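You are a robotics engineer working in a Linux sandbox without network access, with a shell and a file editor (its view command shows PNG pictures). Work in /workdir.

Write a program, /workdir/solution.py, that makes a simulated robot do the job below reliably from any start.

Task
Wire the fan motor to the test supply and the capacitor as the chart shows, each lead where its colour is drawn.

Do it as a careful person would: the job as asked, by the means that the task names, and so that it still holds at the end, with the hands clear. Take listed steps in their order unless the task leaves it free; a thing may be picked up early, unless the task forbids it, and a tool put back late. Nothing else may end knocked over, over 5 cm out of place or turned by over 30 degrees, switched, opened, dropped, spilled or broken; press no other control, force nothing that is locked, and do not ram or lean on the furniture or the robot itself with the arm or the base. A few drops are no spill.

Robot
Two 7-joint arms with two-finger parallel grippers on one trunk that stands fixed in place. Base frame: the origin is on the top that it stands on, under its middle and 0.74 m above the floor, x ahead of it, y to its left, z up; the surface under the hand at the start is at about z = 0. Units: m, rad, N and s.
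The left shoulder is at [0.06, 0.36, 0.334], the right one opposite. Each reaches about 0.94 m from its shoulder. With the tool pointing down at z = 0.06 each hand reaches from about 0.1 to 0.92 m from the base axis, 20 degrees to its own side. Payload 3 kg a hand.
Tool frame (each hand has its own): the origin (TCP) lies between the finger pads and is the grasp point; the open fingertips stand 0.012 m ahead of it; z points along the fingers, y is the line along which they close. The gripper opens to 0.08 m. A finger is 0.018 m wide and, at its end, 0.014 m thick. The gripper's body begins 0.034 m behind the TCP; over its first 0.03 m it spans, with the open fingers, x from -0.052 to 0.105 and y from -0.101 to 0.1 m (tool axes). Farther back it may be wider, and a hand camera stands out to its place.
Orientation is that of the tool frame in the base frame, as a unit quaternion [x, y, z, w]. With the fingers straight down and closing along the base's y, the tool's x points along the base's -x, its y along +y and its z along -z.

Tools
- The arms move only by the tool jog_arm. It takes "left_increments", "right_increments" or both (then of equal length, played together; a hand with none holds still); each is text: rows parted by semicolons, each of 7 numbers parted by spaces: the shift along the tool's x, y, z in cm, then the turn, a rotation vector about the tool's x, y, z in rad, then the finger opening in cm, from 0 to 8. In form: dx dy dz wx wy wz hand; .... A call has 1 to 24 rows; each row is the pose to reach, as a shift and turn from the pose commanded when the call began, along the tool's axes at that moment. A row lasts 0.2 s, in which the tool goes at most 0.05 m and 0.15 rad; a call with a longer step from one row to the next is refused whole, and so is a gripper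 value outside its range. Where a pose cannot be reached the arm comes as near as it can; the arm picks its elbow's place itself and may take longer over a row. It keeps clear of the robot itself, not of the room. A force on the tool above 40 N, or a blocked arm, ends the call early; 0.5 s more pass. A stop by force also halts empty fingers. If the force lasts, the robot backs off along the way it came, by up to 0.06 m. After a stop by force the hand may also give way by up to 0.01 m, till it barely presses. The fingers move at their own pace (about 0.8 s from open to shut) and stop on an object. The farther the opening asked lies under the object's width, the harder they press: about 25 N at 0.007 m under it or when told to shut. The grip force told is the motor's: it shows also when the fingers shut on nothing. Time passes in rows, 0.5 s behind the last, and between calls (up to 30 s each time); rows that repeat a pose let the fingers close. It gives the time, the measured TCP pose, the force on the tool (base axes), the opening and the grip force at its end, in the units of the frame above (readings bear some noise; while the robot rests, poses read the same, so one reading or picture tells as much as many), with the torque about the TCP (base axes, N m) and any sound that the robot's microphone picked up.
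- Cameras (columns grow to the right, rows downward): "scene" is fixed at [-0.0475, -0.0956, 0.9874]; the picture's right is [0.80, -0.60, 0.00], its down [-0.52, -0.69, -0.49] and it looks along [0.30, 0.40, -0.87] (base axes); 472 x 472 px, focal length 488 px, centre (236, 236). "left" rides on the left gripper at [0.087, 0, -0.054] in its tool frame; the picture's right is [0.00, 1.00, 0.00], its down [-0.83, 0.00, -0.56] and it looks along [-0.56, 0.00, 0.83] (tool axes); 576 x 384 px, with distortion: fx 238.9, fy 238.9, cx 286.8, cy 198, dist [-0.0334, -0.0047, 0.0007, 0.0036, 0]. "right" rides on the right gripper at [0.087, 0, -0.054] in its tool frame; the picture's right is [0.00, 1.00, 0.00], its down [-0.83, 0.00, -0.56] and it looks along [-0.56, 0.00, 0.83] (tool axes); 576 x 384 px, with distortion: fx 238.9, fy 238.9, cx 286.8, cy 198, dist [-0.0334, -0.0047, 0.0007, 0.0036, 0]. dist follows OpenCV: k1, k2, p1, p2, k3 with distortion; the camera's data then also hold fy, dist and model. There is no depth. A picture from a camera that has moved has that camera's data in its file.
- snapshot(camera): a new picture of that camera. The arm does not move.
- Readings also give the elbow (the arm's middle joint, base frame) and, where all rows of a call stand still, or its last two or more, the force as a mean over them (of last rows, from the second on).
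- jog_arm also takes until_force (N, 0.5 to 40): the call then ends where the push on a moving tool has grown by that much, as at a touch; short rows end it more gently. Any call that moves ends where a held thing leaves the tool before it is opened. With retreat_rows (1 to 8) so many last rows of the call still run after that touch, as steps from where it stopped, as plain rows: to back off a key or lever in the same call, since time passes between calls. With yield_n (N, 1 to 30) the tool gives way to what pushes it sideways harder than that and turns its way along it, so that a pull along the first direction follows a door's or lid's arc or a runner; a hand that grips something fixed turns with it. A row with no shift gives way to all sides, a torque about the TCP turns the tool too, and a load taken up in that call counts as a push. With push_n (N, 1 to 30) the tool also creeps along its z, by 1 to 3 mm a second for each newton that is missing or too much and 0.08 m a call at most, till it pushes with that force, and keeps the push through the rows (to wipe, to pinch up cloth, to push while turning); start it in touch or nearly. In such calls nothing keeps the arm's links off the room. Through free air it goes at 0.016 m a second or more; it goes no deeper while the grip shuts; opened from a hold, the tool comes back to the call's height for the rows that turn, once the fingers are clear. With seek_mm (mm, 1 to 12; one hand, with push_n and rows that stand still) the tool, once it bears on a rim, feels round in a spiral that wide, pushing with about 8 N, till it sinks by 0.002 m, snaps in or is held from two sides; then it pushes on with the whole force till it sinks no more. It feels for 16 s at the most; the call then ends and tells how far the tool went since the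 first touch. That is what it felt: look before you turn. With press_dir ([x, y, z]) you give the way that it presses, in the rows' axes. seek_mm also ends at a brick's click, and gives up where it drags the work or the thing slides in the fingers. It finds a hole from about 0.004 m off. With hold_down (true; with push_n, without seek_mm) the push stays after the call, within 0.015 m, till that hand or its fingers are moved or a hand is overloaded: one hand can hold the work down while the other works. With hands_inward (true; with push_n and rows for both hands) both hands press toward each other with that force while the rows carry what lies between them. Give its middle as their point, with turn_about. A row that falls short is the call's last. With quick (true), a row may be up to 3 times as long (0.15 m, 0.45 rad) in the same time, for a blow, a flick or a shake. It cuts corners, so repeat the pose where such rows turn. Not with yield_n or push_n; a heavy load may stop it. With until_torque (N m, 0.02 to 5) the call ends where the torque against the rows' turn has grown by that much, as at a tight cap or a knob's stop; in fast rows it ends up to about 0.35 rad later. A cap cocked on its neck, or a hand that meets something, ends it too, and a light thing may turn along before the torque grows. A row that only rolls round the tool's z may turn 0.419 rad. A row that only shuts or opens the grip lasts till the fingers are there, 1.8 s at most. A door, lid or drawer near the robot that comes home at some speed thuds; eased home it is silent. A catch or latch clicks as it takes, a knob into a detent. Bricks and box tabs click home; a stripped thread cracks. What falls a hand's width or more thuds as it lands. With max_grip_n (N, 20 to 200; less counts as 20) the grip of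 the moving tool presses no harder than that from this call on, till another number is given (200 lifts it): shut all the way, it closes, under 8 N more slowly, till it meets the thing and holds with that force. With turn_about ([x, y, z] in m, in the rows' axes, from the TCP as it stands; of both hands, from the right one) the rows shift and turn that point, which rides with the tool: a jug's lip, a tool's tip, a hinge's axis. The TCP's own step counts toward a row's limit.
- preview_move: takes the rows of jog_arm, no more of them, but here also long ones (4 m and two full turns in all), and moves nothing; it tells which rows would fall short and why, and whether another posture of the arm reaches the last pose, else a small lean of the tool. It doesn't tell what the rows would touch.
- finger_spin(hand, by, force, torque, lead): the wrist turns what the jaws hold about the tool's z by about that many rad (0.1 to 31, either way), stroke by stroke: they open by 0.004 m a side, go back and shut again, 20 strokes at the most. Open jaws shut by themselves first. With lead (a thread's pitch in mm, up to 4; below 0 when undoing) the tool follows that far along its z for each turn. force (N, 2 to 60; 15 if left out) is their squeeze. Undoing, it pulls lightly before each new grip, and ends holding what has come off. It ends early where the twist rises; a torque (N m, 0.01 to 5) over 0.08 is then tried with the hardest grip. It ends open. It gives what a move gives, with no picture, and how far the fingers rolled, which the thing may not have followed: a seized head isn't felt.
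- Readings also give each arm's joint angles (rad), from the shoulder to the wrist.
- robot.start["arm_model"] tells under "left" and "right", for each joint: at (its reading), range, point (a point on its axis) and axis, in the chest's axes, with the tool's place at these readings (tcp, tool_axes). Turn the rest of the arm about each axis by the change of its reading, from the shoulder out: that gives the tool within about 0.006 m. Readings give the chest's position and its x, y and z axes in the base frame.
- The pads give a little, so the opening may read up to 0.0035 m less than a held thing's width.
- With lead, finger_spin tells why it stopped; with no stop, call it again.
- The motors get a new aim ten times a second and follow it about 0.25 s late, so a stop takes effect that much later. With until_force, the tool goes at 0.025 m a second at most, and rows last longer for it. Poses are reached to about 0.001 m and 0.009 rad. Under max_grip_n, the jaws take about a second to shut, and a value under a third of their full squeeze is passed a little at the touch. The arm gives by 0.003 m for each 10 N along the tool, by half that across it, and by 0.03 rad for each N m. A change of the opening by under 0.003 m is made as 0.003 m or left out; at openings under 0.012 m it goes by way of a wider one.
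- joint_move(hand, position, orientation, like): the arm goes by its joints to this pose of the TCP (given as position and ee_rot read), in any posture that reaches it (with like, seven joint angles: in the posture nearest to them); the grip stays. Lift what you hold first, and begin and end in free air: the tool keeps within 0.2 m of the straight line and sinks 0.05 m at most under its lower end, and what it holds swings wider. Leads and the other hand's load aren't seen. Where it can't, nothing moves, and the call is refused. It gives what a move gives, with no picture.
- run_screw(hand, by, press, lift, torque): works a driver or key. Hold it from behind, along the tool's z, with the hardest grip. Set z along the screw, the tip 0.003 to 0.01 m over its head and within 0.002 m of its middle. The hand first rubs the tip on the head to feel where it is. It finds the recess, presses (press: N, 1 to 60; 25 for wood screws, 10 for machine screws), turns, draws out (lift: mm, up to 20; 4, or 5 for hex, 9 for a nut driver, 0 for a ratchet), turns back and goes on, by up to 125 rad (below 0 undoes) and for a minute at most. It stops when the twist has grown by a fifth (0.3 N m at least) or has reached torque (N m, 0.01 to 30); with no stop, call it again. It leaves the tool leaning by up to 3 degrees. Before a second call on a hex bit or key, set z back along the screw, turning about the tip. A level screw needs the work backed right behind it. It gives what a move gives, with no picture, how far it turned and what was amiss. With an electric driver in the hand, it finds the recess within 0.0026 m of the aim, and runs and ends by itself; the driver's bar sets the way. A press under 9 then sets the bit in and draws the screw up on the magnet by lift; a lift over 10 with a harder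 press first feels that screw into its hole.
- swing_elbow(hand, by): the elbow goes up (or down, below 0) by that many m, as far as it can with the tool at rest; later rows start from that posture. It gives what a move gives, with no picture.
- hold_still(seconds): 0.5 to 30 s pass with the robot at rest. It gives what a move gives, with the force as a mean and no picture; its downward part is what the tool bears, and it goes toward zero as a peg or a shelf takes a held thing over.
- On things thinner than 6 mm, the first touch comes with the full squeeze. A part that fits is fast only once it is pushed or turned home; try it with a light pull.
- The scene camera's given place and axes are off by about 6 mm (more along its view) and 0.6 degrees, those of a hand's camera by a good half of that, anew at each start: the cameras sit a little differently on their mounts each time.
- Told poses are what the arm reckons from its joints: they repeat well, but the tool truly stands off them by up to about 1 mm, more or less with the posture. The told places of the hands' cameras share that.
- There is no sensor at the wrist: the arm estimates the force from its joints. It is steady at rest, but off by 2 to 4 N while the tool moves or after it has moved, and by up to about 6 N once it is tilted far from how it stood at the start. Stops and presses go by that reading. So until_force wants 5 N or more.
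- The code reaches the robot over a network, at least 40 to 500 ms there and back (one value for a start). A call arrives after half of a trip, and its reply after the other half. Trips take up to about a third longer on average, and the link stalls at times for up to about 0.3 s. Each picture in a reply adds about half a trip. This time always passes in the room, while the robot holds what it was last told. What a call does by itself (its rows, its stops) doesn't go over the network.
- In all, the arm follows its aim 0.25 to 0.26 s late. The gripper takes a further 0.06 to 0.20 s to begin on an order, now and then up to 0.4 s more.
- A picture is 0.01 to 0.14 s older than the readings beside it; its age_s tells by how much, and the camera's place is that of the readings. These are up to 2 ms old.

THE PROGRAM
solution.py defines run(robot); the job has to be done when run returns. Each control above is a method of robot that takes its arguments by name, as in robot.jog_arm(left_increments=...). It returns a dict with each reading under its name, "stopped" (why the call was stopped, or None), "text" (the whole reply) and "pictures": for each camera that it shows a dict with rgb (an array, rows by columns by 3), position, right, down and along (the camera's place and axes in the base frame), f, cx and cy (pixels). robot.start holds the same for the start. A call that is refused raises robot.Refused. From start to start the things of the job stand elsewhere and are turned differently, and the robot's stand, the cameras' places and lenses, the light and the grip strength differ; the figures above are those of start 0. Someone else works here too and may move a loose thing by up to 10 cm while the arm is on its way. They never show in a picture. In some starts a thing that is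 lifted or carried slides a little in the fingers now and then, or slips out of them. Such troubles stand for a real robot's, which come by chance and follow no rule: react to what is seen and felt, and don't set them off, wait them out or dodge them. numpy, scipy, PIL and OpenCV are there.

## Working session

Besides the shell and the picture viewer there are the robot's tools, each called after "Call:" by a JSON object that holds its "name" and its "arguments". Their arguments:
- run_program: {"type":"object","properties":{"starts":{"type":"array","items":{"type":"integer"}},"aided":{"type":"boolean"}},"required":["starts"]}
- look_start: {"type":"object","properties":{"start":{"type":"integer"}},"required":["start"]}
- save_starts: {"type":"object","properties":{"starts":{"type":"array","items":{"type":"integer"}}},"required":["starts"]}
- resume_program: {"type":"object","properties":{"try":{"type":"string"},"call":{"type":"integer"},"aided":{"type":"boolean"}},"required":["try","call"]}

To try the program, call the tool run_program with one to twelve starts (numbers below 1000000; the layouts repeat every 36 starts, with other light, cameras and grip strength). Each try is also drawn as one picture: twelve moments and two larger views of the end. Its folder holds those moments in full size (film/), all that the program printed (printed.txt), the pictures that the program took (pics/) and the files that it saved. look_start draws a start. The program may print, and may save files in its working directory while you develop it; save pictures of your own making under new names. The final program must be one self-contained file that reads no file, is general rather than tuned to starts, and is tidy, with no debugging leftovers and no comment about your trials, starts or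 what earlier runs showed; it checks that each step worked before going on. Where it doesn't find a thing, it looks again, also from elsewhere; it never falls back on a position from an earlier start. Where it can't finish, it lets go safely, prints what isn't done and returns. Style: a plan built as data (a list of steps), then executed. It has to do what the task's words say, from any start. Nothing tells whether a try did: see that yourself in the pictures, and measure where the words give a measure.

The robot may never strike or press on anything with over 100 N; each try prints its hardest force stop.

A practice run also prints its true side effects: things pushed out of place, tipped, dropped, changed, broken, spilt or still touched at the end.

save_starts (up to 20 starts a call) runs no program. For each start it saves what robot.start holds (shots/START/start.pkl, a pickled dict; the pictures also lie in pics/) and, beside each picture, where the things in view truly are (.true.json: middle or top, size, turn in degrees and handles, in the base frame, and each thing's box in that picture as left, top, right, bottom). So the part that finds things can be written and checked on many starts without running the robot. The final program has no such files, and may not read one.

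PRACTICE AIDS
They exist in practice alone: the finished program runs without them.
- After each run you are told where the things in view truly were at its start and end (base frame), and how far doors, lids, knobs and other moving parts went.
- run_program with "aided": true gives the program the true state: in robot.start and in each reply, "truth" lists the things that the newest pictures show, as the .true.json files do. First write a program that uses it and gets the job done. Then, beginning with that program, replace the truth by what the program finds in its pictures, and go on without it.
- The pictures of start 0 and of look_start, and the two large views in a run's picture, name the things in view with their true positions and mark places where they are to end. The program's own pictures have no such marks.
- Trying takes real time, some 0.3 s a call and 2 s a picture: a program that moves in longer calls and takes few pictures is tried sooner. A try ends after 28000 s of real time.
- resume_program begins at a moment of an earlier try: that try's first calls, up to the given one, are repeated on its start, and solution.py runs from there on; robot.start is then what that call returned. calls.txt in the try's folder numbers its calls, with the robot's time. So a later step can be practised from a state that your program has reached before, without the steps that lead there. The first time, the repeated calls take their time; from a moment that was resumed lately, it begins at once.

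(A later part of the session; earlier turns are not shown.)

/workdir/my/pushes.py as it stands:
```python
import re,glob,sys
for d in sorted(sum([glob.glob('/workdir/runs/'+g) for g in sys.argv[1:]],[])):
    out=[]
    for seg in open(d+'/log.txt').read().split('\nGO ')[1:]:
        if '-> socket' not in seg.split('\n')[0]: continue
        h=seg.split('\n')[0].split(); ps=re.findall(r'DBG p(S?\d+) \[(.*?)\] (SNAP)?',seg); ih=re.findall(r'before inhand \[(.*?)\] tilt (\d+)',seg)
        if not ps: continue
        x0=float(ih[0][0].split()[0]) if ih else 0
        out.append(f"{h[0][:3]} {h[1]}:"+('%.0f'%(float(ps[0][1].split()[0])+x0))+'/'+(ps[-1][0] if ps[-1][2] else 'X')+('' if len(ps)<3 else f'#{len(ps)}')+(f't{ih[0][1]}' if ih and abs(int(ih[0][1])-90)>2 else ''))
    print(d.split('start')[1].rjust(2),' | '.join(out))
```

Call:
{"name": "run_program", "arguments": {"starts": [146,155,169,182,191,144,145,147,149,150,151,152]}}

```text
start 146: the program ran to its end; ended at 1027 s after 330 calls; force stops 2, the hardest at 49 N; side effects: none; picture: runs/056_start146/film.png
truly, at the start (base frame, m): black patch lead middle [0.085, 0.726, 0.003]; black plug middle [0.12, 0.618, 0.007], turned -149.0 degrees; black plug middle [0.164, 0.644, 0.007], turned -149.0 degrees; red patch lead middle [0.333, 0.803, 0.003]; red plug middle [0.345, 0.69, 0.007], turned -160.0 degrees; red plug middle [0.394, 0.707, 0.007], turned -160.0 degrees; yellow patch lead middle [0.115, -0.057, 0.003]; yellow plug middle [0.095, 0.055, 0.007], turned -3.0 degrees; yellow plug middle [0.147, 0.053, 0.007], turned -3.0 degrees; blue patch lead middle [0.201, -0.024, 0.003]; blue plug middle [0.192, 0.09, 0.007], turned -9.0 degrees; blue plug middle [0.244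, 0.082, 0.007], turned -9.0 degrees
truly, at the end (base frame, m): black patch lead middle [0.142, 0.533, 0.019]; black plug middle [0.248, 0.5, 0.042], turned -90.0 degrees; black plug middle [0.248, 0.575, 0.042], turned -90.0 degrees; red patch lead middle [0.145, 0.536, 0.022]; red plug middle [0.248, 0.46, 0.042], turned -90.0 degrees; red plug middle [0.248, 0.615, 0.042], turned -90.0 degrees; yellow patch lead middle [0.207, 0.306, 0.016]; yellow plug middle [0.248, 0.195, 0.042], turned -90.0 degrees; yellow plug middle [0.248, 0.42, 0.042], turned -90.0 degrees; blue patch lead middle [0.197, 0.268, 0.016]; blue plug middle [0.248, 0.155, 0.042], turned -90.0 degrees; blue plug middle [0.248, 0.38, 0.042], turned -90.0 degrees
All four leads are plugged in as the chart shows.

start 155: the program ran to its end; ended at 922 s after 304 calls; force stops 0; side effects: none; picture: runs/056_start155/film.png
truly, at the start (base frame, m): black patch lead middle [0.243, 0.85, 0.003]; black plug middle [0.204, 0.743, 0.007], turned 147.0 degrees; red patch lead middle [0.392, 0.786, 0.003]; red plug middle [0.393, 0.672, 0.007], turned -166.0 degrees; red plug middle [0.443, 0.684, 0.007], turned -166.0 degrees; yellow patch lead middle [0.107, 0.019, 0.003]; blue patch lead middle [0.295, -0.067, 0.003]; blue plug middle [0.292, 0.047, 0.007], turned -12.0 degrees; blue plug middle [0.343, 0.037, 0.007], turned -12.0 degrees
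truly, at the end (base frame, m): black patch lead middle [0.141, 0.533, 0.019]; black plug middle [0.248, 0.5, 0.042], turned -90.0 degrees; black plug middle [0.248, 0.575, 0.042], turned -90.0 degrees; red patch lead middle [0.145, 0.536, 0.023]; red plug middle [0.248, 0.46, 0.042], turned -90.0 degrees; red plug middle [0.248, 0.615, 0.042], turned -90.0 degrees; yellow patch lead middle [0.211, 0.306, 0.016]; yellow plug middle [0.248, 0.195, 0.042], turned -90.0 degrees; yellow plug middle [0.248, 0.42, 0.042], turned -90.0 degrees; blue patch lead middle [0.199, 0.266, 0.016]; blue plug middle [0.248, 0.155, 0.042], turned -90.0 degrees; blue plug middle [0.248, 0.38, 0.042], turned -90.0 degrees
All four leads are plugged in as the chart shows.

start 169: the program ran to its end; ended at 939 s after 308 calls; force stops 0; side effects: none; picture: runs/056_start169/film.png
truly, at the start (base frame, m): black patch lead middle [0.189, 0.694, 0.003]; black plug middle [0.156, 0.586, 0.007], turned 176.0 degrees; black plug middle [0.208, 0.582, 0.007], turned 176.0 degrees; red patch lead middle [0.342, 0.816, 0.003]; red plug middle [0.309, 0.707, 0.007], turned 176.0 degrees; red plug middle [0.361, 0.704, 0.007], turned 176.0 degrees; yellow patch lead middle [0.247, -0.04, 0.003]; yellow plug middle [0.172, 0.047, 0.007], turned 27.0 degrees; yellow plug middle [0.22, 0.07, 0.007], turned 27.0 degrees; blue patch lead middle [0.338, -0.076, 0.004]; blue plug middle [0.331, 0.026, 0.007], turned -16.0 degrees; blue plug middle [0.388, 0.037, 0.007], turned -14.0 degrees
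truly, at the end (base frame, m): black patch lead middle [0.142, 0.532, 0.019]; black plug middle [0.248, 0.5, 0.042], turned -90.0 degrees; black plug middle [0.248, 0.575, 0.042], turned -90.0 degrees; red patch lead middle [0.145, 0.535, 0.023]; red plug middle [0.248, 0.46, 0.042], turned -90.0 degrees; red plug middle [0.248, 0.615, 0.042], turned -90.0 degrees; yellow patch lead middle [0.211, 0.305, 0.016]; yellow plug middle [0.248, 0.195, 0.042], turned -90.0 degrees; yellow plug middle [0.248, 0.42, 0.042], turned -90.0 degrees; blue patch lead middle [0.199, 0.265, 0.016]; blue plug middle [0.248, 0.155, 0.042], turned -90.0 degrees; blue plug middle [0.248, 0.38, 0.042], turned -90.0 degrees
All four leads are plugged in as the chart shows.

start 182: the program ran to its end; ended at 913 s after 315 calls; force stops 0; side effects: none; picture: runs/056_start182/film.png
truly, at the start (base frame, m): black plug middle [0.164, 0.644, 0.007], turned -149.0 degrees; red patch lead middle [0.332, 0.803, 0.003]; red plug middle [0.345, 0.69, 0.007], turned -160.0 degrees; red plug middle [0.394, 0.707, 0.007], turned -160.0 degrees; yellow patch lead middle [0.116, -0.057, 0.003]; yellow plug middle [0.095, 0.055, 0.007], turned -3.0 degrees; yellow plug middle [0.147, 0.053, 0.007], turned -3.0 degrees; blue patch lead middle [0.201, -0.024, 0.003]; blue plug middle [0.192, 0.09, 0.007], turned -9.0 degrees; blue plug middle [0.244, 0.082, 0.007], turned -9.0 degrees
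truly, at the end (base frame, m): black patch lead middle [0.141, 0.532, 0.019]; black plug middle [0.248, 0.5, 0.042], turned -90.0 degrees; black plug middle [0.248, 0.575, 0.042], turned -90.0 degrees; red patch lead middle [0.145, 0.535, 0.023]; red plug middle [0.248, 0.46, 0.042], turned -90.0 degrees; red plug middle [0.248, 0.615, 0.042], turned -90.0 degrees; yellow patch lead middle [0.209, 0.307, 0.016]; yellow plug middle [0.248, 0.195, 0.042], turned -90.0 degrees; yellow plug middle [0.248, 0.42, 0.042], turned -90.0 degrees; blue patch lead middle [0.197, 0.267, 0.016]; blue plug middle [0.248, 0.155, 0.042], turned -90.0 degrees; blue plug middle [0.248, 0.38, 0.042], turned -90.0 degrees
All four leads are plugged in as the chart shows.

start 191: the program ran to its end; ended at 959 s after 314 calls; force stops 1, the hardest at 44 N; side effects: none; picture: runs/056_start191/film.png
truly, at the start (base frame, m): black patch lead middle [0.243, 0.85, 0.003]; red patch lead middle [0.392, 0.786, 0.003]; red plug middle [0.393, 0.672, 0.007], turned -166.0 degrees; red plug middle [0.443, 0.684, 0.007], turned -166.0 degrees; yellow patch lead middle [0.107, 0.019, 0.003]; yellow plug middle [0.053, 0.119, 0.007], turned 15.0 degrees; yellow plug middle [0.103, 0.133, 0.007], turned 16.0 degrees; blue patch lead middle [0.295, -0.067, 0.003]; blue plug middle [0.292, 0.047, 0.007], turned -12.0 degrees; blue plug middle [0.343, 0.037, 0.007], turned -12.0 degrees
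truly, at the end (base frame, m): black patch lead middle [0.141, 0.533, 0.019]; black plug middle [0.248, 0.5, 0.042], turned -90.0 degrees; black plug middle [0.248, 0.575, 0.042], turned -90.0 degrees; red patch lead middle [0.144, 0.535, 0.022]; red plug middle [0.248, 0.46, 0.042], turned -90.0 degrees; red plug middle [0.248, 0.615, 0.042], turned -89.0 degrees; yellow patch lead middle [0.211, 0.305, 0.016]; yellow plug middle [0.248, 0.195, 0.042], turned -90.0 degrees; yellow plug middle [0.248, 0.42, 0.042], turned -90.0 degrees; blue patch lead middle [0.199, 0.266, 0.016]; blue plug middle [0.247, 0.155, 0.042], turned -90.0 degrees; blue plug middle [0.248, 0.38, 0.042], turned -90.0 degrees
All four leads are plugged in as the chart shows.

start 144: the program ran to its end; ended at 1065 s after 360 calls; force stops 0; side effects: none; picture: runs/056_start144/film.png
truly, at the start (base frame, m): black patch lead middle [0.059, 0.791, 0.003]; black plug middle [0.081, 0.679, 0.007], turned -155.0 degrees; black plug middle [0.129, 0.701, 0.007], turned -155.0 degrees; red patch lead middle [0.27, 0.87, 0.003]; red plug middle [0.258, 0.757, 0.007], turned -173.0 degrees; red plug middle [0.31, 0.764, 0.007], turned -173.0 degrees; yellow patch lead middle [0.097, -0.016, 0.003]; yellow plug middle [0.117, 0.096, 0.007], turned -23.0 degrees; yellow plug middle [0.165, 0.076, 0.007], turned -23.0 degrees; blue patch lead middle [0.25, 0.132, 0.003]; blue plug middle [0.178, 0.214, 0.007], turned 37.0 degrees; blue plug middle [0.219, 0.245, 0.007], turned 37.0 degrees
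truly, at the end (base frame, m): black patch lead middle [0.141, 0.584, 0.019]; black plug middle [0.248, 0.55, 0.042], turned -90.0 degrees; black plug middle [0.248, 0.625, 0.042], turned -90.0 degrees; red patch lead middle [0.145, 0.584, 0.023]; red plug middle [0.248, 0.51, 0.042], turned -90.0 degrees; red plug middle [0.248, 0.665, 0.042], turned -90.0 degrees; yellow patch lead middle [0.223, 0.357, 0.02]; yellow plug middle [0.248, 0.245, 0.042], turned -90.0 degrees; yellow plug middle [0.248, 0.47, 0.042], turned -90.0 degrees; blue patch lead middle [0.212, 0.323, 0.02]; blue plug middle [0.248, 0.205, 0.042], turned -90.0 degrees; blue plug middle [0.248, 0.43, 0.042], turned -90.0 degrees
All four leads are plugged in as the chart shows.

start 145: the program ran to its end; ended at 1202 s after 398 calls; force stops 0; side effects: none; picture: runs/056_start145/film.png
truly, at the start (base frame, m): red patch lead middle [0.125, 0.795, 0.004]; red plug middle [0.184, 0.69, 0.007], turned -141.0 degrees; red plug middle [0.217, 0.736, 0.007], turned -139.0 degrees; yellow patch lead middle [0.171, 0.14, 0.003]; blue patch lead middle [0.378, -0.011, 0.003]; blue plug middle [0.298, 0.071, 0.007], turned 31.0 degrees; blue plug middle [0.342, 0.098, 0.007], turned 31.0 degrees
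truly, at the end (base frame, m): black patch lead middle [0.181, 0.631, 0.03]; black plug middle [0.248, 0.55, 0.042], turned 90.0 degrees; black plug middle [0.248, 0.625, 0.042], turned 90.0 degrees; red patch lead middle [0.226, 0.598, 0.042]; red plug middle [0.248, 0.51, 0.042], turned -90.0 degrees; red plug middle [0.248, 0.665, 0.042], turned 90.0 degrees; yellow patch lead middle [0.206, 0.351, 0.022]; yellow plug middle [0.248, 0.245, 0.042], turned -90.0 degrees; yellow plug middle [0.248, 0.47, 0.042], turned -90.0 degrees; blue patch lead middle [0.208, 0.319, 0.025]; blue plug middle [0.248, 0.205, 0.042], turned -91.0 degrees; blue plug middle [0.248, 0.43, 0.042], turned -90.0 degrees
the fingers did not get down to the black lead
All four leads are plugged in as the chart shows.

start 147: the program ran to its end; ended at 957 s after 303 calls; force stops 0; side effects: none; picture: runs/056_start147/film.png
truly, at the start (base frame, m): black patch lead middle [0.034, 0.794, 0.003]; black plug middle [0.057, 0.682, 0.007], turned -156.0 degrees; black plug middle [0.104, 0.704, 0.007], turned -156.0 degrees; red patch lead middle [0.466, 0.865, 0.003]; red plug middle [0.382, 0.788, 0.007], turned 146.0 degrees; red plug middle [0.425, 0.758, 0.007], turned 146.0 degrees; yellow plug middle [0.217, 0.078, 0.007], turned -38.0 degrees; blue patch lead middle [0.336, 0.007, 0.003]; blue plug middle [0.287, 0.11, 0.007], turned 12.0 degrees; blue plug middle [0.338, 0.121, 0.007], turned 12.0 degrees
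truly, at the end (base frame, m): black patch lead middle [0.142, 0.585, 0.019]; black plug middle [0.248, 0.55, 0.042], turned -90.0 degrees; black plug middle [0.248, 0.625, 0.042], turned -90.0 degrees; red patch lead middle [0.145, 0.585, 0.022]; red plug middle [0.248, 0.51, 0.042], turned -90.0 degrees; red plug middle [0.248, 0.665, 0.042], turned -90.0 degrees; yellow patch lead middle [0.219, 0.356, 0.019]; yellow plug middle [0.248, 0.245, 0.042], turned -90.0 degrees; yellow plug middle [0.248, 0.47, 0.042], turned -90.0 degrees; blue patch lead middle [0.198, 0.316, 0.019]; blue plug middle [0.248, 0.205, 0.042], turned -91.0 degrees; blue plug middle [0.248, 0.43, 0.042], turned -90.0 degrees
All four leads are plugged in as the chart shows.

start 149: the program ran to its end; ended at 1051 s after 329 calls; force stops 0; side effects: none; picture: runs/056_start149/film.png
truly, at the start (base frame, m): red patch lead middle [0.399, 0.865, 0.003]; red plug middle [0.39, 0.752, 0.007], turned -171.0 degrees; red plug middle [0.441, 0.759, 0.007], turned -171.0 degrees; yellow patch lead middle [0.159, 0.1, 0.003]; yellow plug middle [0.094, 0.193, 0.007], turned 22.0 degrees; yellow plug middle [0.142, 0.212, 0.007], turned 22.0 degrees; blue patch lead middle [0.264, -0.007, 0.003]; blue plug middle [0.3, 0.101, 0.007], turned -32.0 degrees; blue plug middle [0.344, 0.073, 0.007], turned -32.0 degrees
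truly, at the end (base frame, m): black patch lead middle [0.141, 0.584, 0.019]; black plug middle [0.248, 0.55, 0.042], turned -90.0 degrees; black plug middle [0.248, 0.625, 0.042], turned -90.0 degrees; red patch lead middle [0.145, 0.585, 0.022]; red plug middle [0.248, 0.51, 0.042], turned -90.0 degrees; red plug middle [0.248, 0.665, 0.042], turned -90.0 degrees; yellow patch lead middle [0.224, 0.356, 0.026]; yellow plug middle [0.248, 0.245, 0.042], turned -90.0 degrees; yellow plug middle [0.248, 0.47, 0.042], turned -90.0 degrees; blue patch lead middle [0.211, 0.317, 0.019]; blue plug middle [0.248, 0.205, 0.042], turned -91.0 degrees; blue plug middle [0.248, 0.43, 0.042], turned -90.0 degrees
All four leads are plugged in as the chart shows.

start 150: the program ran to its end; ended at 997 s after 326 calls; force stops 0; side effects: none; picture: runs/056_start150/film.png
truly, at the start (base frame, m): black patch lead middle [0.178, 0.784, 0.003]; black plug middle [0.117, 0.688, 0.007], turned 161.0 degrees; black plug middle [0.166, 0.671, 0.007], turned 161.0 degrees; red patch lead middle [0.428, 0.875, 0.003]; red plug middle [0.36, 0.783, 0.007], turned 157.0 degrees; red plug middle [0.408, 0.763, 0.007], turned 157.0 degrees; yellow patch lead middle [0.252, 0.045, 0.003]; yellow plug middle [0.177, 0.131, 0.007], turned 28.0 degrees; yellow plug middle [0.223, 0.155, 0.007], turned 28.0 degrees; blue patch lead middle [0.345, -0.033, 0.003]; blue plug middle [0.366, 0.079, 0.007], turned -24.0 degrees; blue plug middle [0.413, 0.058, 0.007], turned -24.0 degrees
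truly, at the end (base frame, m): black patch lead middle [0.141, 0.585, 0.019]; black plug middle [0.247, 0.55, 0.042], turned -90.0 degrees; black plug middle [0.248, 0.625, 0.042], turned -90.0 degrees; red patch lead middle [0.145, 0.585, 0.022]; red plug middle [0.248, 0.51, 0.042], turned -90.0 degrees; red plug middle [0.248, 0.665, 0.042], turned -90.0 degrees; yellow patch lead middle [0.221, 0.357, 0.023]; yellow plug middle [0.248, 0.245, 0.042], turned -90.0 degrees; yellow plug middle [0.248, 0.47, 0.042], turned -90.0 degrees; blue patch lead middle [0.211, 0.318, 0.019]; blue plug middle [0.248, 0.205, 0.042], turned -91.0 degrees; blue plug middle [0.248, 0.43, 0.042], turned -90.0 degrees
All four leads are plugged in as the chart shows.

start 151: the program ran to its end; ended at 1000 s after 323 calls; force stops 0; side effects: none; picture: runs/056_start151/film.png
truly, at the start (base frame, m): black patch lead middle [0.17, 0.741, 0.003]; black plug middle [0.09, 0.66, 0.007], turned 148.0 degrees; black plug middle [0.134, 0.633, 0.007], turned 148.0 degrees; red patch lead middle [0.347, 0.89, 0.003]; red plug middle [0.306, 0.784, 0.007], turned 172.0 degrees; red plug middle [0.357, 0.776, 0.007], turned 172.0 degrees; yellow patch lead middle [0.145, -0.023, 0.003]; yellow plug middle [0.133, 0.09, 0.007], turned -7.0 degrees; yellow plug middle [0.185, 0.084, 0.007], turned -7.0 degrees; blue patch lead middle [0.288, 0.008, 0.003]; blue plug middle [0.3, 0.121, 0.007], turned -19.0 degrees; blue plug middle [0.349, 0.104, 0.007], turned -19.0 degrees
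truly, at the end (base frame, m): black patch lead middle [0.141, 0.587, 0.019]; black plug middle [0.248, 0.55, 0.042], turned -90.0 degrees; black plug middle [0.248, 0.625, 0.042], turned -90.0 degrees; red patch lead middle [0.145, 0.584, 0.022]; red plug middle [0.248, 0.51, 0.042], turned -90.0 degrees; red plug middle [0.248, 0.665, 0.042], turned -90.0 degrees; yellow patch lead middle [0.222, 0.356, 0.02]; yellow plug middle [0.248, 0.245, 0.042], turned -90.0 degrees; yellow plug middle [0.248, 0.47, 0.042], turned -90.0 degrees; blue patch lead middle [0.201, 0.314, 0.018]; blue plug middle [0.248, 0.205, 0.042], turned -91.0 degrees; blue plug middle [0.248, 0.43, 0.042], turned -90.0 degrees
All four leads are plugged in as the chart shows.

start 152: the program ran to its end; ended at 937 s after 304 calls; force stops 0; side effects: none; picture: runs/056_start152/film.png
truly, at the start (base frame, m): black patch lead middle [0.199, 0.724, 0.003]; red patch lead middle [0.332, 0.898, 0.003]; red plug middle [0.311, 0.786, 0.007], turned -178.0 degrees; red plug middle [0.363, 0.788, 0.007], turned -178.0 degrees; yellow patch lead middle [0.241, -0.013, 0.003]; yellow plug middle [0.161, 0.067, 0.007], turned 32.0 degrees; yellow plug middle [0.205, 0.095, 0.007], turned 32.0 degrees; blue patch lead middle [0.368, -0.001, 0.003]; blue plug middle [0.329, 0.106, 0.007], turned 7.0 degrees; blue plug middle [0.381, 0.112, 0.007], turned 7.0 degrees
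truly, at the end (base frame, m): black patch lead middle [0.142, 0.584, 0.019]; black plug middle [0.248, 0.55, 0.042], turned -90.0 degrees; black plug middle [0.248, 0.625, 0.042], turned -90.0 degrees; red patch lead middle [0.145, 0.585, 0.022]; red plug middle [0.248, 0.51, 0.042], turned -90.0 degrees; red plug middle [0.248, 0.665, 0.042], turned -90.0 degrees; yellow patch lead middle [0.221, 0.356, 0.019]; yellow plug middle [0.248, 0.245, 0.042], turned -90.0 degrees; yellow plug middle [0.248, 0.47, 0.042], turned -90.0 degrees; blue patch lead middle [0.199, 0.315, 0.019]; blue plug middle [0.248, 0.205, 0.042], turned -91.0 degrees; blue plug middle [0.248, 0.43, 0.042], turned -90.0 degrees
All four leads are plugged in as the chart shows.
```

```bash
cd /workdir; cat my/lg2.sh; grep -H -B3 -A2 KNOCK runs/056_start146/log.txt runs/056_start191/log.txt | cut -c1-260; python my/pushes.py "056_start146"; python my/pushes.py "056_start191"
```

```text
#!/bin/bash
# very compact log
for d in /workdir/runs/$1; do echo "== $d"; grep -v "DBG   route\|DBG sweep.*None$\|DBG refused\|swing off\|^panels\|DBG note\|DBG aim\|inspect" $d/log.txt | sed 's/DBG //;s/stopped in row//;s/(\(left\|right\) hand): the force on the tool//;s/the commanded.*//;s/inhand//;s/  */ /g;s/ )\?: it sank.*/ sank/;s/ d\?)\?: the force on.*//;s/ w 0.012[0-9]//;s/ tilt 90//;s/ t [0-9]*\.[0-9]$//;s/-> socket/S/' | cut -c1-${2:-110} | awk '/^GO|^the|^end|^noway/{printf "\n%s", $0; next}{printf " |%s", $0}'; echo; done
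runs/056_start146/log.txt-DBG sweep True 3 0.01 [ 0.    0.    0.   -0.    0.01  0.   -0.01] [0.208 0.413 0.127] None
runs/056_start146/log.txt-DBG sweep True 1 0.06 [ 0.01 -0.02 -0.03  0.    0.03 -0.02 -0.  ] [0.214 0.417 0.078] None
runs/056_start146/log.txt-DBG p12 [-15.    0.9  -3.5] [0 0 0] sunk6.8 
runs/056_start146/log.txt:DBG KNOCK stopped in row 8 (right hand): the force on the tool passed its limit at 48 N (the reading [0.308, 0.7844, 0.4598] [0.2242, 0.4175, 0.048]
runs/056_start146/log.txt-DBG p28 [-11.6   0.1  -1.8] [0 0 0] ): the force on the tool passed 
runs/056_start146/log.txt-DBG p14 [-6.6 -0.6 -0.5] [-10  -2   0] 
runs/056_start146/log.txt:DBG KNOCK stopped in row 7 (right hand): the force on the tool passed its limit at 49 N (the reading [0.3082, 0.7844, 0.4598] [0.2338, 0.4166, 0.0506]
runs/056_start146/log.txt-DBG p28 [-2.  -0.8  0.8] SNAP[0 0 0] ): the force on the tool passed 
runs/056_start146/log.txt-DBG p15 [-1.9 -0.9  0.8] SNAP[-13  -4   2] 
--
runs/056_start191/log.txt-DBG sweep True 3 0.08 [ 0.02 -0.05 -0.05  0.    0.08 -0.03 -0.02] [0.21  0.399 0.109] None
runs/056_start191/log.txt-DBG sweep True 1 0.16 [ 0.05 -0.08 -0.12  0.    0.14 -0.08 -0.03] [0.213 0.415 0.078] None
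runs/056_start191/log.txt-DBG p12 [-3.   2.6 -0.8] [-2  1  0] sunk13.5 
runs/056_start191/log.txt:DBG KNOCK stopped in row 7 (right hand): the force on the tool passed its limit at 44 N (the reading [0.3068, 0.7842, 0.4596] [0.2356, 0.4168, 0.0483]
runs/056_start191/log.txt-DBG p28 [ 1.7  2.8 -0.8] SNAP[-2  1 -2] ): the force on the tool passed 
runs/056_start191/log.txt-DBG p15 [ 1.8  2.7 -0.6] SNAP[-14  -4  -1] 
146 yel r1/0/20/24:-15/15#5 | yel r1/0/-20/24:-5/15#3 | blu r1/0/20/22:-6/15#4 | blu r1/11/20/22:-1/15 | bla l1/35/-20/16:-4/15#3 | bla l1/35/0/16:-5/15#3 | red l0/5/-10/24:-8/15#5 | red l1/20/0/16:-2/15
191 yel r1/0/20/24:-3/15#3 | yel r1/0/-20/24:-7/15#3 | blu r1/0/20/22:-3/15#3 | blu r1/11/20/22:-5/15#3 | bla l1/11/-15/16:-0/15#3 | bla l1/35/-10/16:-5/15#3 | red l0/5/-10/22:-8/15#3 | red l1/20/0/16:-6/15#3
```

View /workdir/runs/056_start145/film.png

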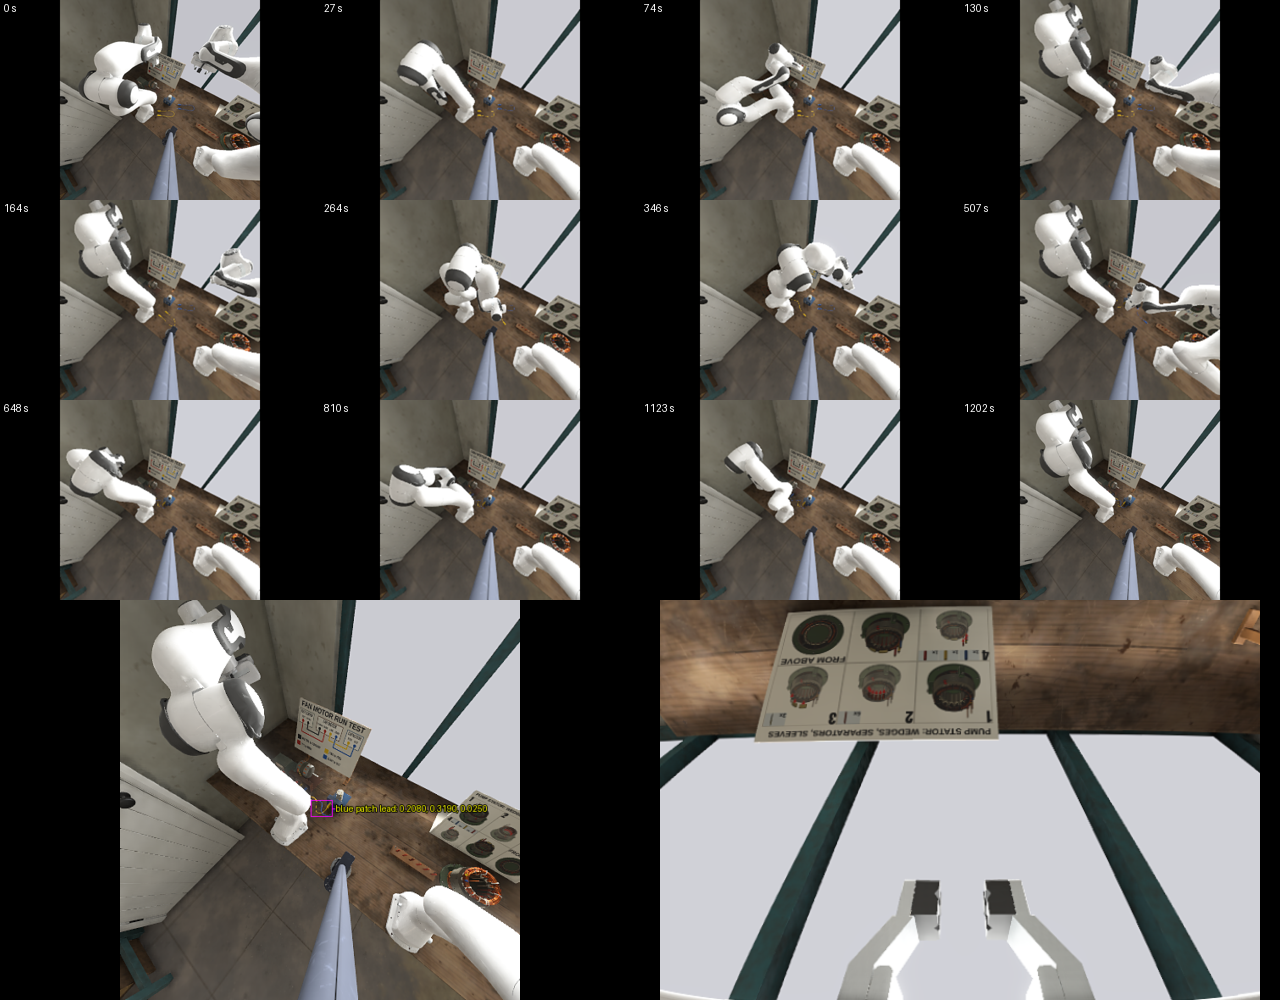

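```bash
cd /workdir && cat my/ends.py | head -20; ls runs/056_start145/pics | tail -12; bash my/lg2.sh 056_start145 90 | tail -12; cat src/bench.py
```

```text
import cv2,glob,sys,numpy as np
ims=[]
for d in sum((sorted(glob.glob('/workdir/runs/'+a)) for a in sys.argv[1:]),[]):
    im=cv2.imread(d+'/film.png')[760:940,190:400]; im=cv2.resize(im,None,fx=1.9,fy=1.9,interpolation=cv2.INTER_CUBIC); cv2.putText(im,d.split('/')[-1],(4,330),0,.6,(0,255,0),2); ims.append(im)
while len(ims)%4: ims.append(0*ims[0])
cv2.imwrite('/workdir/my/z.png',np.vstack([np.hstack(ims[i:i+4]) for i in range(0,len(ims),4)]))
403_left.json
403_left.png
408_left.json
408_left.png
426_left.json
426_left.png
431_left.json
431_left.png
440_left.json
440_left.png
446_left.json
446_left.png
GO yellow(0.129,0.144,-99) r1/0/-20/24 S cost 15.2 t 324 snap 13 |p12 [-6.3 0.2 0.5] [ 2 -1 0] sunk6.6  |p28 [-0.6 0.1 0.6] SNAP[-27 -6 3]  |p15 [-0.6 -0. 0.4] SNAP[-15 -4 1]  |pE [-0.6 -0. 0.3] SNAP[-11 -2 1] 
GO blue(0.335,0.109,121) r1/0/20/24 skew S cost 12.6 t 418 snap 15 |p12 [-6.2 0.2 0.6] SNAP[0 0 0] sunk5.3  |p15 [-5.6 0.3 0.5] SNAP[-16 -4 2]  |pE [-5.6 0.3 0.5] SNAP[-12 -2 2] 
GO blue(0.148,0.095,-83) r1/6/25/24 S cost 4.5 t 562 snap 17 |p12 [-5.9 0.7 0.1] [2 1 0] sunk7.2  |p28 [-1.1 0.1 0.6] SNAP[-28 -5 -1]  |p15 [-1.1 0.3 0.4] SNAP[-15 -2 -1]  |pE [-1.1 0.3 0.3] SNAP[-12 -2 -1] 
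GO red(0.191,0.681,-50) l0/20 -> (0.490,0.785,-60) cost 1.0 t 639 snap 19
GO black(0.116,0.823,-164) l1/11/-15/16 S cost 13.0 t 711 snap 22 |down [ 2.1 0.4 -10.6] [0.0, -0.4, 0.6] 5 changed by as much as was asked; 
the fingers did not get down to the black lead
GO black(0.117,0.820,-158) l1/35/-10/16 skew S cost 12.7 t 747 snap 24 |p12 [-16. -0.3 -4.4] [ 0 0 -1] sunk7.4  |p28 [-9.6 -0.4 -2.7] [-26 -1 8]  |p14 [-8.4 -0.3 -2.5] [-15 0 -1]  |p14 [-8.3 0.1 -1.3] [-13 0 -4]  |p14 [-7.9 0.4 -0.2] [-13 -3 -8]  |p14 [-7.9 0.3 -0.3] [-14 -1 -1]  |p14 [-7.6 0.3 -1.1] [-15 0 4]  |p14 [-7.7 0. -1.9] [-14 1 7]  |p14 [-7.7 0. -2.4] [-14 1 15]  |p14 [-7.9 -0.1 -2.7] [-14 1 24]  |p14 [-7.8 -0.1 -2.6] [-13 1 7]  |p28 [-3.2 -0.3 -2.3] SNAP[-25 0 7]  |p15 [-3.3 -0.3 -2.4] SNAP[-14 0 7]  |pE [-3.3 -0.3 -2.4] SNAP[-9 -1 7] 
GO black(0.214,0.762,92) l0/-20 -> (0.145,0.835,90) cost 6.5 t 866 snap 26
GO black(0.163,0.774,121) l1/20/0/16 S cost 6.4 t 898 snap 28 |p12 [-3.8 0.7 0.5] [ 0 0 -2] sunk6.6  |p28 [ 2.1 0.4 -0. ] SNAP[-27 -2 -2]  |p15 [ 2.1 0.4 -0. ] SNAP[-17 -2 -5]  |pE [ 2.1 0.4 -0. ] SNAP[-7 -2 -5] 
GO red(0.177,0.809,105) l0/10/-15/16 S cost 5.3 t 962 snap 30 |p12 [-4. 1. 0.3] [ 1 -1 -1] sunk4.0  |p28 [-1.6 0.7 0.2] SNAP[-24 -1 -2]  |p15 [-1.6 0.7 0.1] SNAP[-16 -2 -1]  |pE [-1.6 0.7 -0. ] SNAP[-9 -2 -1] 
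GO red(0.128,0.807,132) l1/20/0/16 S cost 3.1 t 1081 snap 32 |p12 [-5.2 0.3 0.3] [ 0 -1 -2] sunk7.3  |p28 [-0.6 0.5 0.5] SNAP[-29 -4 -2]  |p15 [-0.7 0.5 0.4] SNAP[-16 -3 -2]  |pE [-0.7 0.5 0.4] SNAP[-8 -2 -2] 
end 1202.4 ['COMMON', 'FEED', 'LINK', 'LIVE', 'MAIN', 'NEUTRAL', 'OUT', 'START'] |All four leads are plugged in as the chart shows.


# ---------------------------------------------------------------- looking round

CAMERA = np.array([0.087, 0, -0.054])
CAMERA_DROP = np.radians(56)  # how far the camera looks down when the fingers point straight down
# Where the panels and the chart may stand, until they are found.
PANEL_AREA = [Box((0.2, 0.12, 0), (0.45, 0.76, 0.135)),
              Box((0, 0.17, -0.07), (0.3, 0.71, 0), (0.36, 0, 0.14), turn(1, -np.radians(68))),
              Box((-2, 0.98, 0), (2, 2, 2)),
              Box((0.15, -0.9, 0), (0.9, -0.08, 0.15)), Box((0.35, -0.9, 0), (0.9, -0.05, 0.27))]
# Places from which to look for the sockets, and where to aim.
SOCKET_VIEWS = (((0.05, 0.68, 0.18), (0.25, 0.58, 0.04)), ((0.06, 0.6, 0.15), (0.25, 0.53, 0.04)),
                ((0.11, 0.13, 0.2), (0.25, 0.25, 0.04)), ((0.08, 0.16, 0.16), (0.25, 0.27, 0.04)),
                ((0.02, 0.72, 0.14), (0.25, 0.64, 0.04)), ((0.1, 0.08, 0.15), (0.25, 0.22, 0.04)),
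                ((0.03, 0.57, 0.2), (0.25, 0.5, 0.04)))
SPOTS = grid(np.arange(-0.08, 0.6, 0.025), np.arange(-0.14, 1.0, 0.025), [HALF])
TETHER = 0.31  # how far apart the boots of a lead's plugs may be taken

# A loose plug: its spot (x, y, yaw), spots along its cable, and how often a lead had been taken when it was seen.
Plug = namedtuple("Plug", "colour spot cable seen")


def camera_pose(eye, yaw, drop, roll=0.0):
    """The tool's pose that puts its camera at the eye, looking along yaw and down by drop."""
    axes = turn(2, yaw) @ turn(1, drop) @ turn(0, roll) @ turn(1, -CAMERA_DROP) @ DOWN
    return eye - axes @ CAMERA, axes


def poses_to_see(eye, target):
    """Tool poses that show the target from about the eye, the truest first."""
    outward = np.sign(eye[1] - 0.36)
    poses = []
    for shift in np.array([(0, 0, 0), (0, 0, 2), (0, 2, 0), (0, 3, 3), (-3, 3, 5)]) * [0.01, 0.01 * outward, 0.01]:
        place_of_eye = np.add(eye, shift)
        x, y, z = unit(target - place_of_eye)
        poses += [camera_pose(place_of_eye, np.arctan2(y, x), np.arcsin(-z) + tip, roll)
                  for tip in (0, 0.2, -0.2) for roll in (0, 0.3, -0.3)]
    return poses


def in_sight(pose, points):
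    """How well a hand's camera shows points on the bench, from 0 to 1, if nothing stands between."""
    eye = pose[0] + pose[1] @ CAMERA
    ahead, side, up = ((points - eye) @ pose[1] @ DOWN @ turn(1, CAMERA_DROP)).T
    framed = (np.abs(side) < 1.05 * ahead) & (up > -0.68 * ahead) & (up < 0.25 * ahead)
    return framed * ramp(norm(points - eye), 0.5, 0.2) * ramp(unit(eye - points)[:, 2], 0.55, 0.9)


def lying(spot):
    """The frame of a plug on the bench: at the front of its body, x along the pin."""
    return np.r_[spot[:2], HALF], turn(2, spot[2])


class Bench:
    """What is known of the bench, and the ways to find out more."""

    def __init__(self, body):
        self.body = body
        self.mounts = {hand: np.zeros(6) for hand in HANDS}
        self.views = [(hand, View(body.state["pictures"][hand])) for hand in HANDS]
        self.sightings = []
        self.panels = None
        self.chart = None
        self.loose = []
        self.taken = 0
        self.moved = {}
        self.seated = set()
        self.outlooks = []
        body.furniture = PANEL_AREA

    def mouth(self, socket):
        return socket_places(self.panels)[NAMES.index(socket)]

    def partner(self, socket):
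        """The socket at the other end of the same lead."""
        return next(name for name in NAMES if name != socket and self.chart[name] == self.chart[socket])

    def anchor(self, colour):
        """The boot of the plug of this colour that is already seated, if there is one."""
        return next((self.mouth(s) - (BODY + BOOT) * EX for s in self.seated if self.chart[s] == colour), None)

    def plugs(self, colour):
        return [plug for plug in self.loose if plug.colour == colour]

    def due(self, colour):
        """How many plugs of a colour must still lie loose."""
        return 2 - sum(self.chart[socket] == colour for socket in self.seated)

    def leads_the_way(self, plug):
        """Whether this is the plug for the motor: the one from which its lead, as first found, curls to the left."""
        mates = [mate.spot for mate in self.plugs(plug.colour) if mate is not plug]
        if plug.colour not in self.moved:
            return (np.reshape(mates or plug.cable, (-1, 3)) - plug.spot).sum(0) @ heading(plug.spot[2] + PI / 2) > 0
        spot, leading = self.moved[plug.colour]
        return leading == (norm((plug.spot - spot)[:2]) < min([norm((mate - spot)[:2]) for mate in mates] or [0.08]))

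    def set_clutter(self, target=None):
        """Counts all plugs but the target as obstacles."""
        self.body.clutter = (
            [Box((-BODY - BOOT - 0.01, -0.008, -0.008), (0, 0.008, 0.008), self.mouth(socket), round_about=0)
             for socket in self.seated]
            + [Box((-BODY - BOOT / 2, -HALF, -HALF), (0, HALF, HALF), *lying(plug.spot))
               for plug in self.loose if plug is not target])

    def picture(self, hand):
        return View(self.body.robot.snapshot(camera=hand)["pictures"][hand], self.mounts[hand])

    def look(self, hand, poses):
        """A picture from the first of the poses that the hand can get to, or None."""
        body = self.body
        body.park(other(hand))
        own, room = body.tool_clearance(poses, body.width(hand))
        choices = (body.postures(hand, poses[i]) for i in np.flatnonzero((own > 0.014) & (room > 0.012))[:40])
        for q in islice(filter(len, choices), 4):
            try:
                body.go(hand, q[(body.effort(hand, q) + body.strain(hand, q)).argmin()])
                return self.picture(hand)
            except Trouble as why:
                print(why)
        return None

    def survey(self):
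        """Finds the sockets, and with their help how the cameras sit on the hands."""
        body, rings, pads = self.body, np.zeros((0, 3)), []
        for hand in HANDS:
            body.grip(hand, 0.03)
        body.park("right")
        pads += self.pads("right", self.picture("right"))
        for count, (eye, target) in enumerate(SOCKET_VIEWS, 1):
            view = self.look("left", poses_to_see(eye, target))
            if view is None:
                continue
            self.views.append(("left", view))
            pads += self.pads("left", view)
            rings = np.vstack([rings] + [ring[0] for ring in find_rings(view, (0.15, 0.08), (0.36, 0.8))])
            if count < 4 or len(rings) < 4:
                continue
            panels = match_panels(rings)[0]
            for _ in range(3):
                sockets = [(hand, view, *seen) for hand, view in self.views[2:] for seen in sight_sockets(view, panels)]
                panels, mounts = adjust(sockets + pads, panels)
            if np.bincount([PANEL[seen[2]] for seen in sockets], minlength=3).min() >= 3:
                self.panels, self.mounts, body.furniture = panels, mounts, furniture(panels)
                for hand, view in self.views:
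                    view.correct(mounts[hand])
                return
        raise Trouble("the sockets were not found")

    def pads(self, hand, view):
        return [(hand, view, *seen) for seen in sight_pads(view, *self.body.pose(hand), self.body.width(hand))]

    def read_chart(self):
        origin, axes = easel_frame(self.panels)
        dots = origin + 0.18 * axes[:, 0]
        for shift in ((-0.24, 0, 0.08), (-0.2, -0.05, 0.14), (-0.2, 0.05, 0.14), (-0.26, -0.08, 0.0)):
            view = self.look("left", poses_to_see(dots + shift, dots + 0.04 * EZ))
            self.chart = view and read_chart(view, self.panels)
            if self.chart:
                return
        raise Trouble("the chart could not be read")

    def hidden(self, hand, view, points):
        """Which points lie behind furniture, seated plugs or the robot."""
        body = self.body
        balls = np.vstack([body.arms[hand].balls(body.joints(hand), body.width(hand))[0], body.resting[other(hand)]])
        radii = np.tile(RADII + 0.003 * FINGER, 2)
        keep = norm(balls - view.position) > radii + 0.025
        offsets, rays = balls[keep] - view.position, unit(points - view.position)
        along = np.clip(rays @ offsets.T, 0, norm(points - view.position)[:, None])
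        behind = (norm(offsets - along[..., None] * rays[:, None]) < radii[keep]).any(1)
        seated = [Box((-BODY - BOOT, -HALF, -HALF), (0, HALF, HALF), self.mouth(socket)) for socket in self.seated]
        screens = body.furniture + POLE_BASE + [POLE] + seated
        return behind | np.any([box.hides(view.position, points) for box in screens], 0)

    def note(self, hand, view, least=0.65):
        """Takes note of the loose plugs in a picture; tells how well it shows each spot of the bench."""
        def hidden(points):
            return self.hidden(hand, view, points) | (norm(points - view.position) > 0.5)

        def shown(points):
            return in_sight(self.body.pose(hand), points) * ~hidden(points)

        maps, loose = colour_maps(view), []
        for colour in filter(self.due, COLOURS):
            known = self.plugs(colour)
            for spot, _ in find_plugs(view, maps, colour, hidden, least)[:self.due(colour)]:
                cable = trace_cable(view, maps[colour], spot)
                for same in [plug for plug in known if norm(middle_of(plug.spot) - middle_of(spot)) < 0.02]:
                    known = [plug for plug in known if plug is not same]
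                    if same.seen == self.taken and len(same.cable) > len(cable) + 2:
                        cable = same.cable
                loose.append(Plug(colour, spot, cable, self.taken))
            known = [plug for plug in known if shown(middle_of(plug.spot)[None])[0] < 0.2]
            loose += known[:self.due(colour) - sum(plug.colour == colour for plug in loose)]
        self.loose = loose
        self.set_clutter()
        return shown(SPOTS)

    def inspect(self):
        """Looks at the sockets again; one that shows no plug of its colour is no longer counted as wired."""
        matches = {}
        for eye, target in SOCKET_VIEWS:
            near = [socket for socket in self.seated
                    if norm(self.mouth(socket) - target) < 0.2 and matches.get(socket, 0) < 0.4]
            view = near and self.look("left", poses_to_see(eye, target))
            for socket in near if view else ():
                points = self.mouth(socket) + grid(np.linspace(-0.024, -0.006, 4), (-0.003, 0.003), [HALF + 0.001])
                values = view.sample(colour_maps(view)[self.chart[socket]], points - 0.001 * EZ)
                values = values[~self.hidden("left", view, points)]
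                if len(values) > 4 and np.isfinite(values).all():
                    matches[socket] = max(matches.get(socket, 0), values.mean())
        print("DBG inspect", {k: round(float(v), 2) for k, v in matches.items()})
        self.seated -= {socket for socket, match in matches.items() if match < 0.15}

    def list_outlooks(self):
        """Poses from which the left hand can look down on the bench, with what each of them shows."""
        foot = self.body.arms["left"].shoulder * [1, 1, 0]
        screens = self.body.furniture + POLE_BASE + [POLE, Box((-0.07, -0.07, 0), (0.07, 0.07, 0.4), foot)]
        for eye in grid(np.arange(0.02, 0.5, 0.09), np.arange(0, 0.95, 0.09), (0.2, 0.3)):
            clear = ~np.any([box.hides(eye, SPOTS) for box in screens], 0)
            poses = [camera_pose(eye, yaw, drop) for yaw in np.arange(8) * PI / 4 for drop in (1.15, 1.55)]
            own, room = self.body.tool_clearance(poses, 0.03)
            roomy = np.flatnonzero((own > 0.03) & (room > 0.02))
            self.outlooks += [(poses[i], in_sight(poses[i], SPOTS) * clear) for i in roomy]

    def likely_spots(self, colour):
        """Where plugs of a colour may lie: where they were, at the ends of their cables, and beside their panel."""
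        known, anchor = self.plugs(colour), self.anchor(colour)
        hints = [self.mouth(socket) * [1, 1.5, 1] - 0.22 * EY for socket in NAMES
                 if self.chart[socket] == colour and PANEL_OF[socket] != MOTOR]
        hints += [plug.spot for plug in known if plug.seen != self.taken]
        if anchor is None:
            hints += [plug.cable[-1] - 0.06 * heading(plug.cable[-1, 2]) for plug in known if len(plug.cable) > 15]
            hints += self.moved.get(colour, ())[:1]
        weight = 0.03 + np.exp(-gaps(SPOTS[:, :2], np.array(hints)[:, :2]) ** 2 / 0.015).sum(1)
        return weight if anchor is None else weight * (norm(SPOTS - anchor) < TETHER + 0.1)

    def search(self, colour):
        """The loose plugs of a colour as they lie now. Looks where they most likely are, from a new place each time."""
        def fresh():
            return [plug for plug in self.plugs(colour) if plug.seen == self.taken]

        if not self.outlooks:
            self.list_outlooks()
        outlooks, unseen = self.outlooks, np.ones(len(SPOTS))
        for count in range(10):
            enough = any(count >= (2 if self.leads_the_way(plug) else 6) for plug in fresh())
            if enough or len(fresh()) == self.due(colour):
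                break
            weight = self.likely_spots(colour) * unseen
            outlooks = sorted(outlooks, key=lambda outlook: -outlook[1] @ weight)
            view = self.look("left", [pose for pose, _ in outlooks])
            if view is None:
                break
            outlooks = [(pose, shows) for pose, shows in outlooks
                        if norm(pose[0] + pose[1] @ CAMERA - view.position) > 0.04]
            unseen *= 1 - 0.9 * ramp(self.note("left", view, 0.65 if count < 4 else 0.55), 0, 0.4)
        if not fresh():
            raise Trouble(f"no loose {colour} plug was found")
        return fresh()
```

```bash
cd /workdir && python - <<'E'
import cv2,numpy as np
ims=[cv2.imread(f'runs/056_start145/pics/{n}_left.png') for n in (440,446)]
cv2.imwrite('my/z.png',np.hstack([(255*(i/255)**.75).astype(np.uint8) for i in ims]))
E
```

```text
(no output)
```

View /workdir/my/z.png

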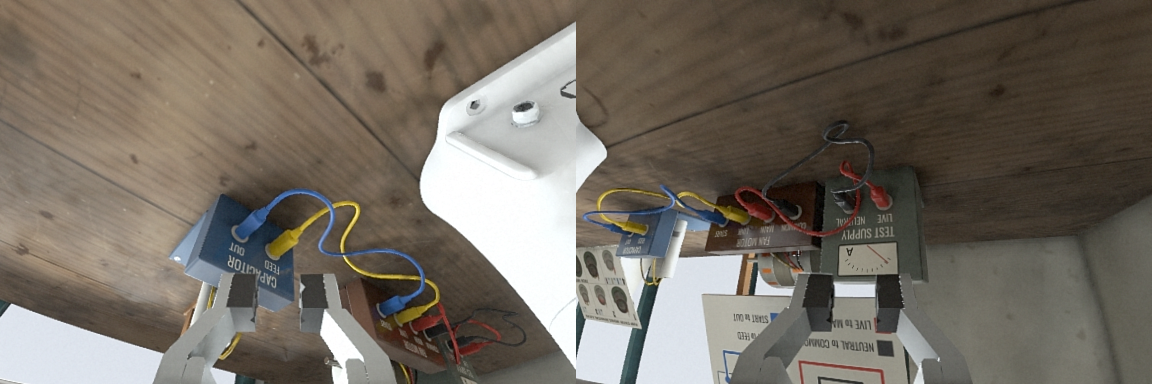

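```bash
cd /workdir && for r in 049 050 054 055 056; do for d in runs/${r}_start*; do n=$(grep -v "^All four" $d/printed.txt | sort | uniq -c | sed 's/  */ /g' | cut -c1-70 | tr '\n' ';'); [ -n "$n" ] && echo "${d#runs/}: $n"; done; done | cut -c1-330
```

```text
049_start37:  1 a move of the left hand was refused: row 1 steps farther than a row; 1 the plug did not snap into MAIN;
049_start46:  1 Not wired: LINK, START, FEED; 2 no hand can get at FEED; 5 the plug did not snap into FEED; 1 the plug did not snap into OUT; 8 there is no way to take the blue lead to START; 16 there is no way to take the yellow lead to LINK;
049_start52:  1 Not wired: START, OUT; 1 there is no way to take the blue lead to START;
049_start61:  2 the plug did not snap into START;
049_start68:  1 Not wired: LINK, START; 2 no hand can get at START; 16 there is no way to take the yellow lead to LINK;
049_start70:  1 a move of the left hand was refused: row 1 steps farther than a row;
049_start71:  1 a move of the left hand was refused: row 1 steps farther than a row; 1 the fingers did not get down to the yellow lead;
050_start97:  6 the left arm found no way; 1 the plug did not snap into START;
054_start55:  1 the fingers did not get down to the yellow lead;
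055_start104:  1 Not wired: LINK, START, FEED, OUT; 2 no hand can get at LINK; 2 no hand can get at START;
055_start133:  1 the plug did not snap into START;
055_start40:  1 Not wired: LIVE, MAIN, LINK, START, FEED, OUT; 2 no hand can get at LINK; 2 no hand can get at MAIN; 2 no hand can get at START;
055_start63:  1 Not wired: START, FEED, OUT; 2 no hand can get at FEED; 2 no hand can get at START; 1 there is no way to take the yellow lead to LINK;
055_start65:  1 Not wired: START, FEED, OUT; 2 no hand can get at FEED; 2 no hand can get at START;
055_start82:  1 Not wired: LINK, START, FEED, OUT; 4 there is no way to take the blue lead to START; 1 there is no way to take the yellow lead to LINK;
056_start145:  1 the fingers did not get down to the black lead;
```

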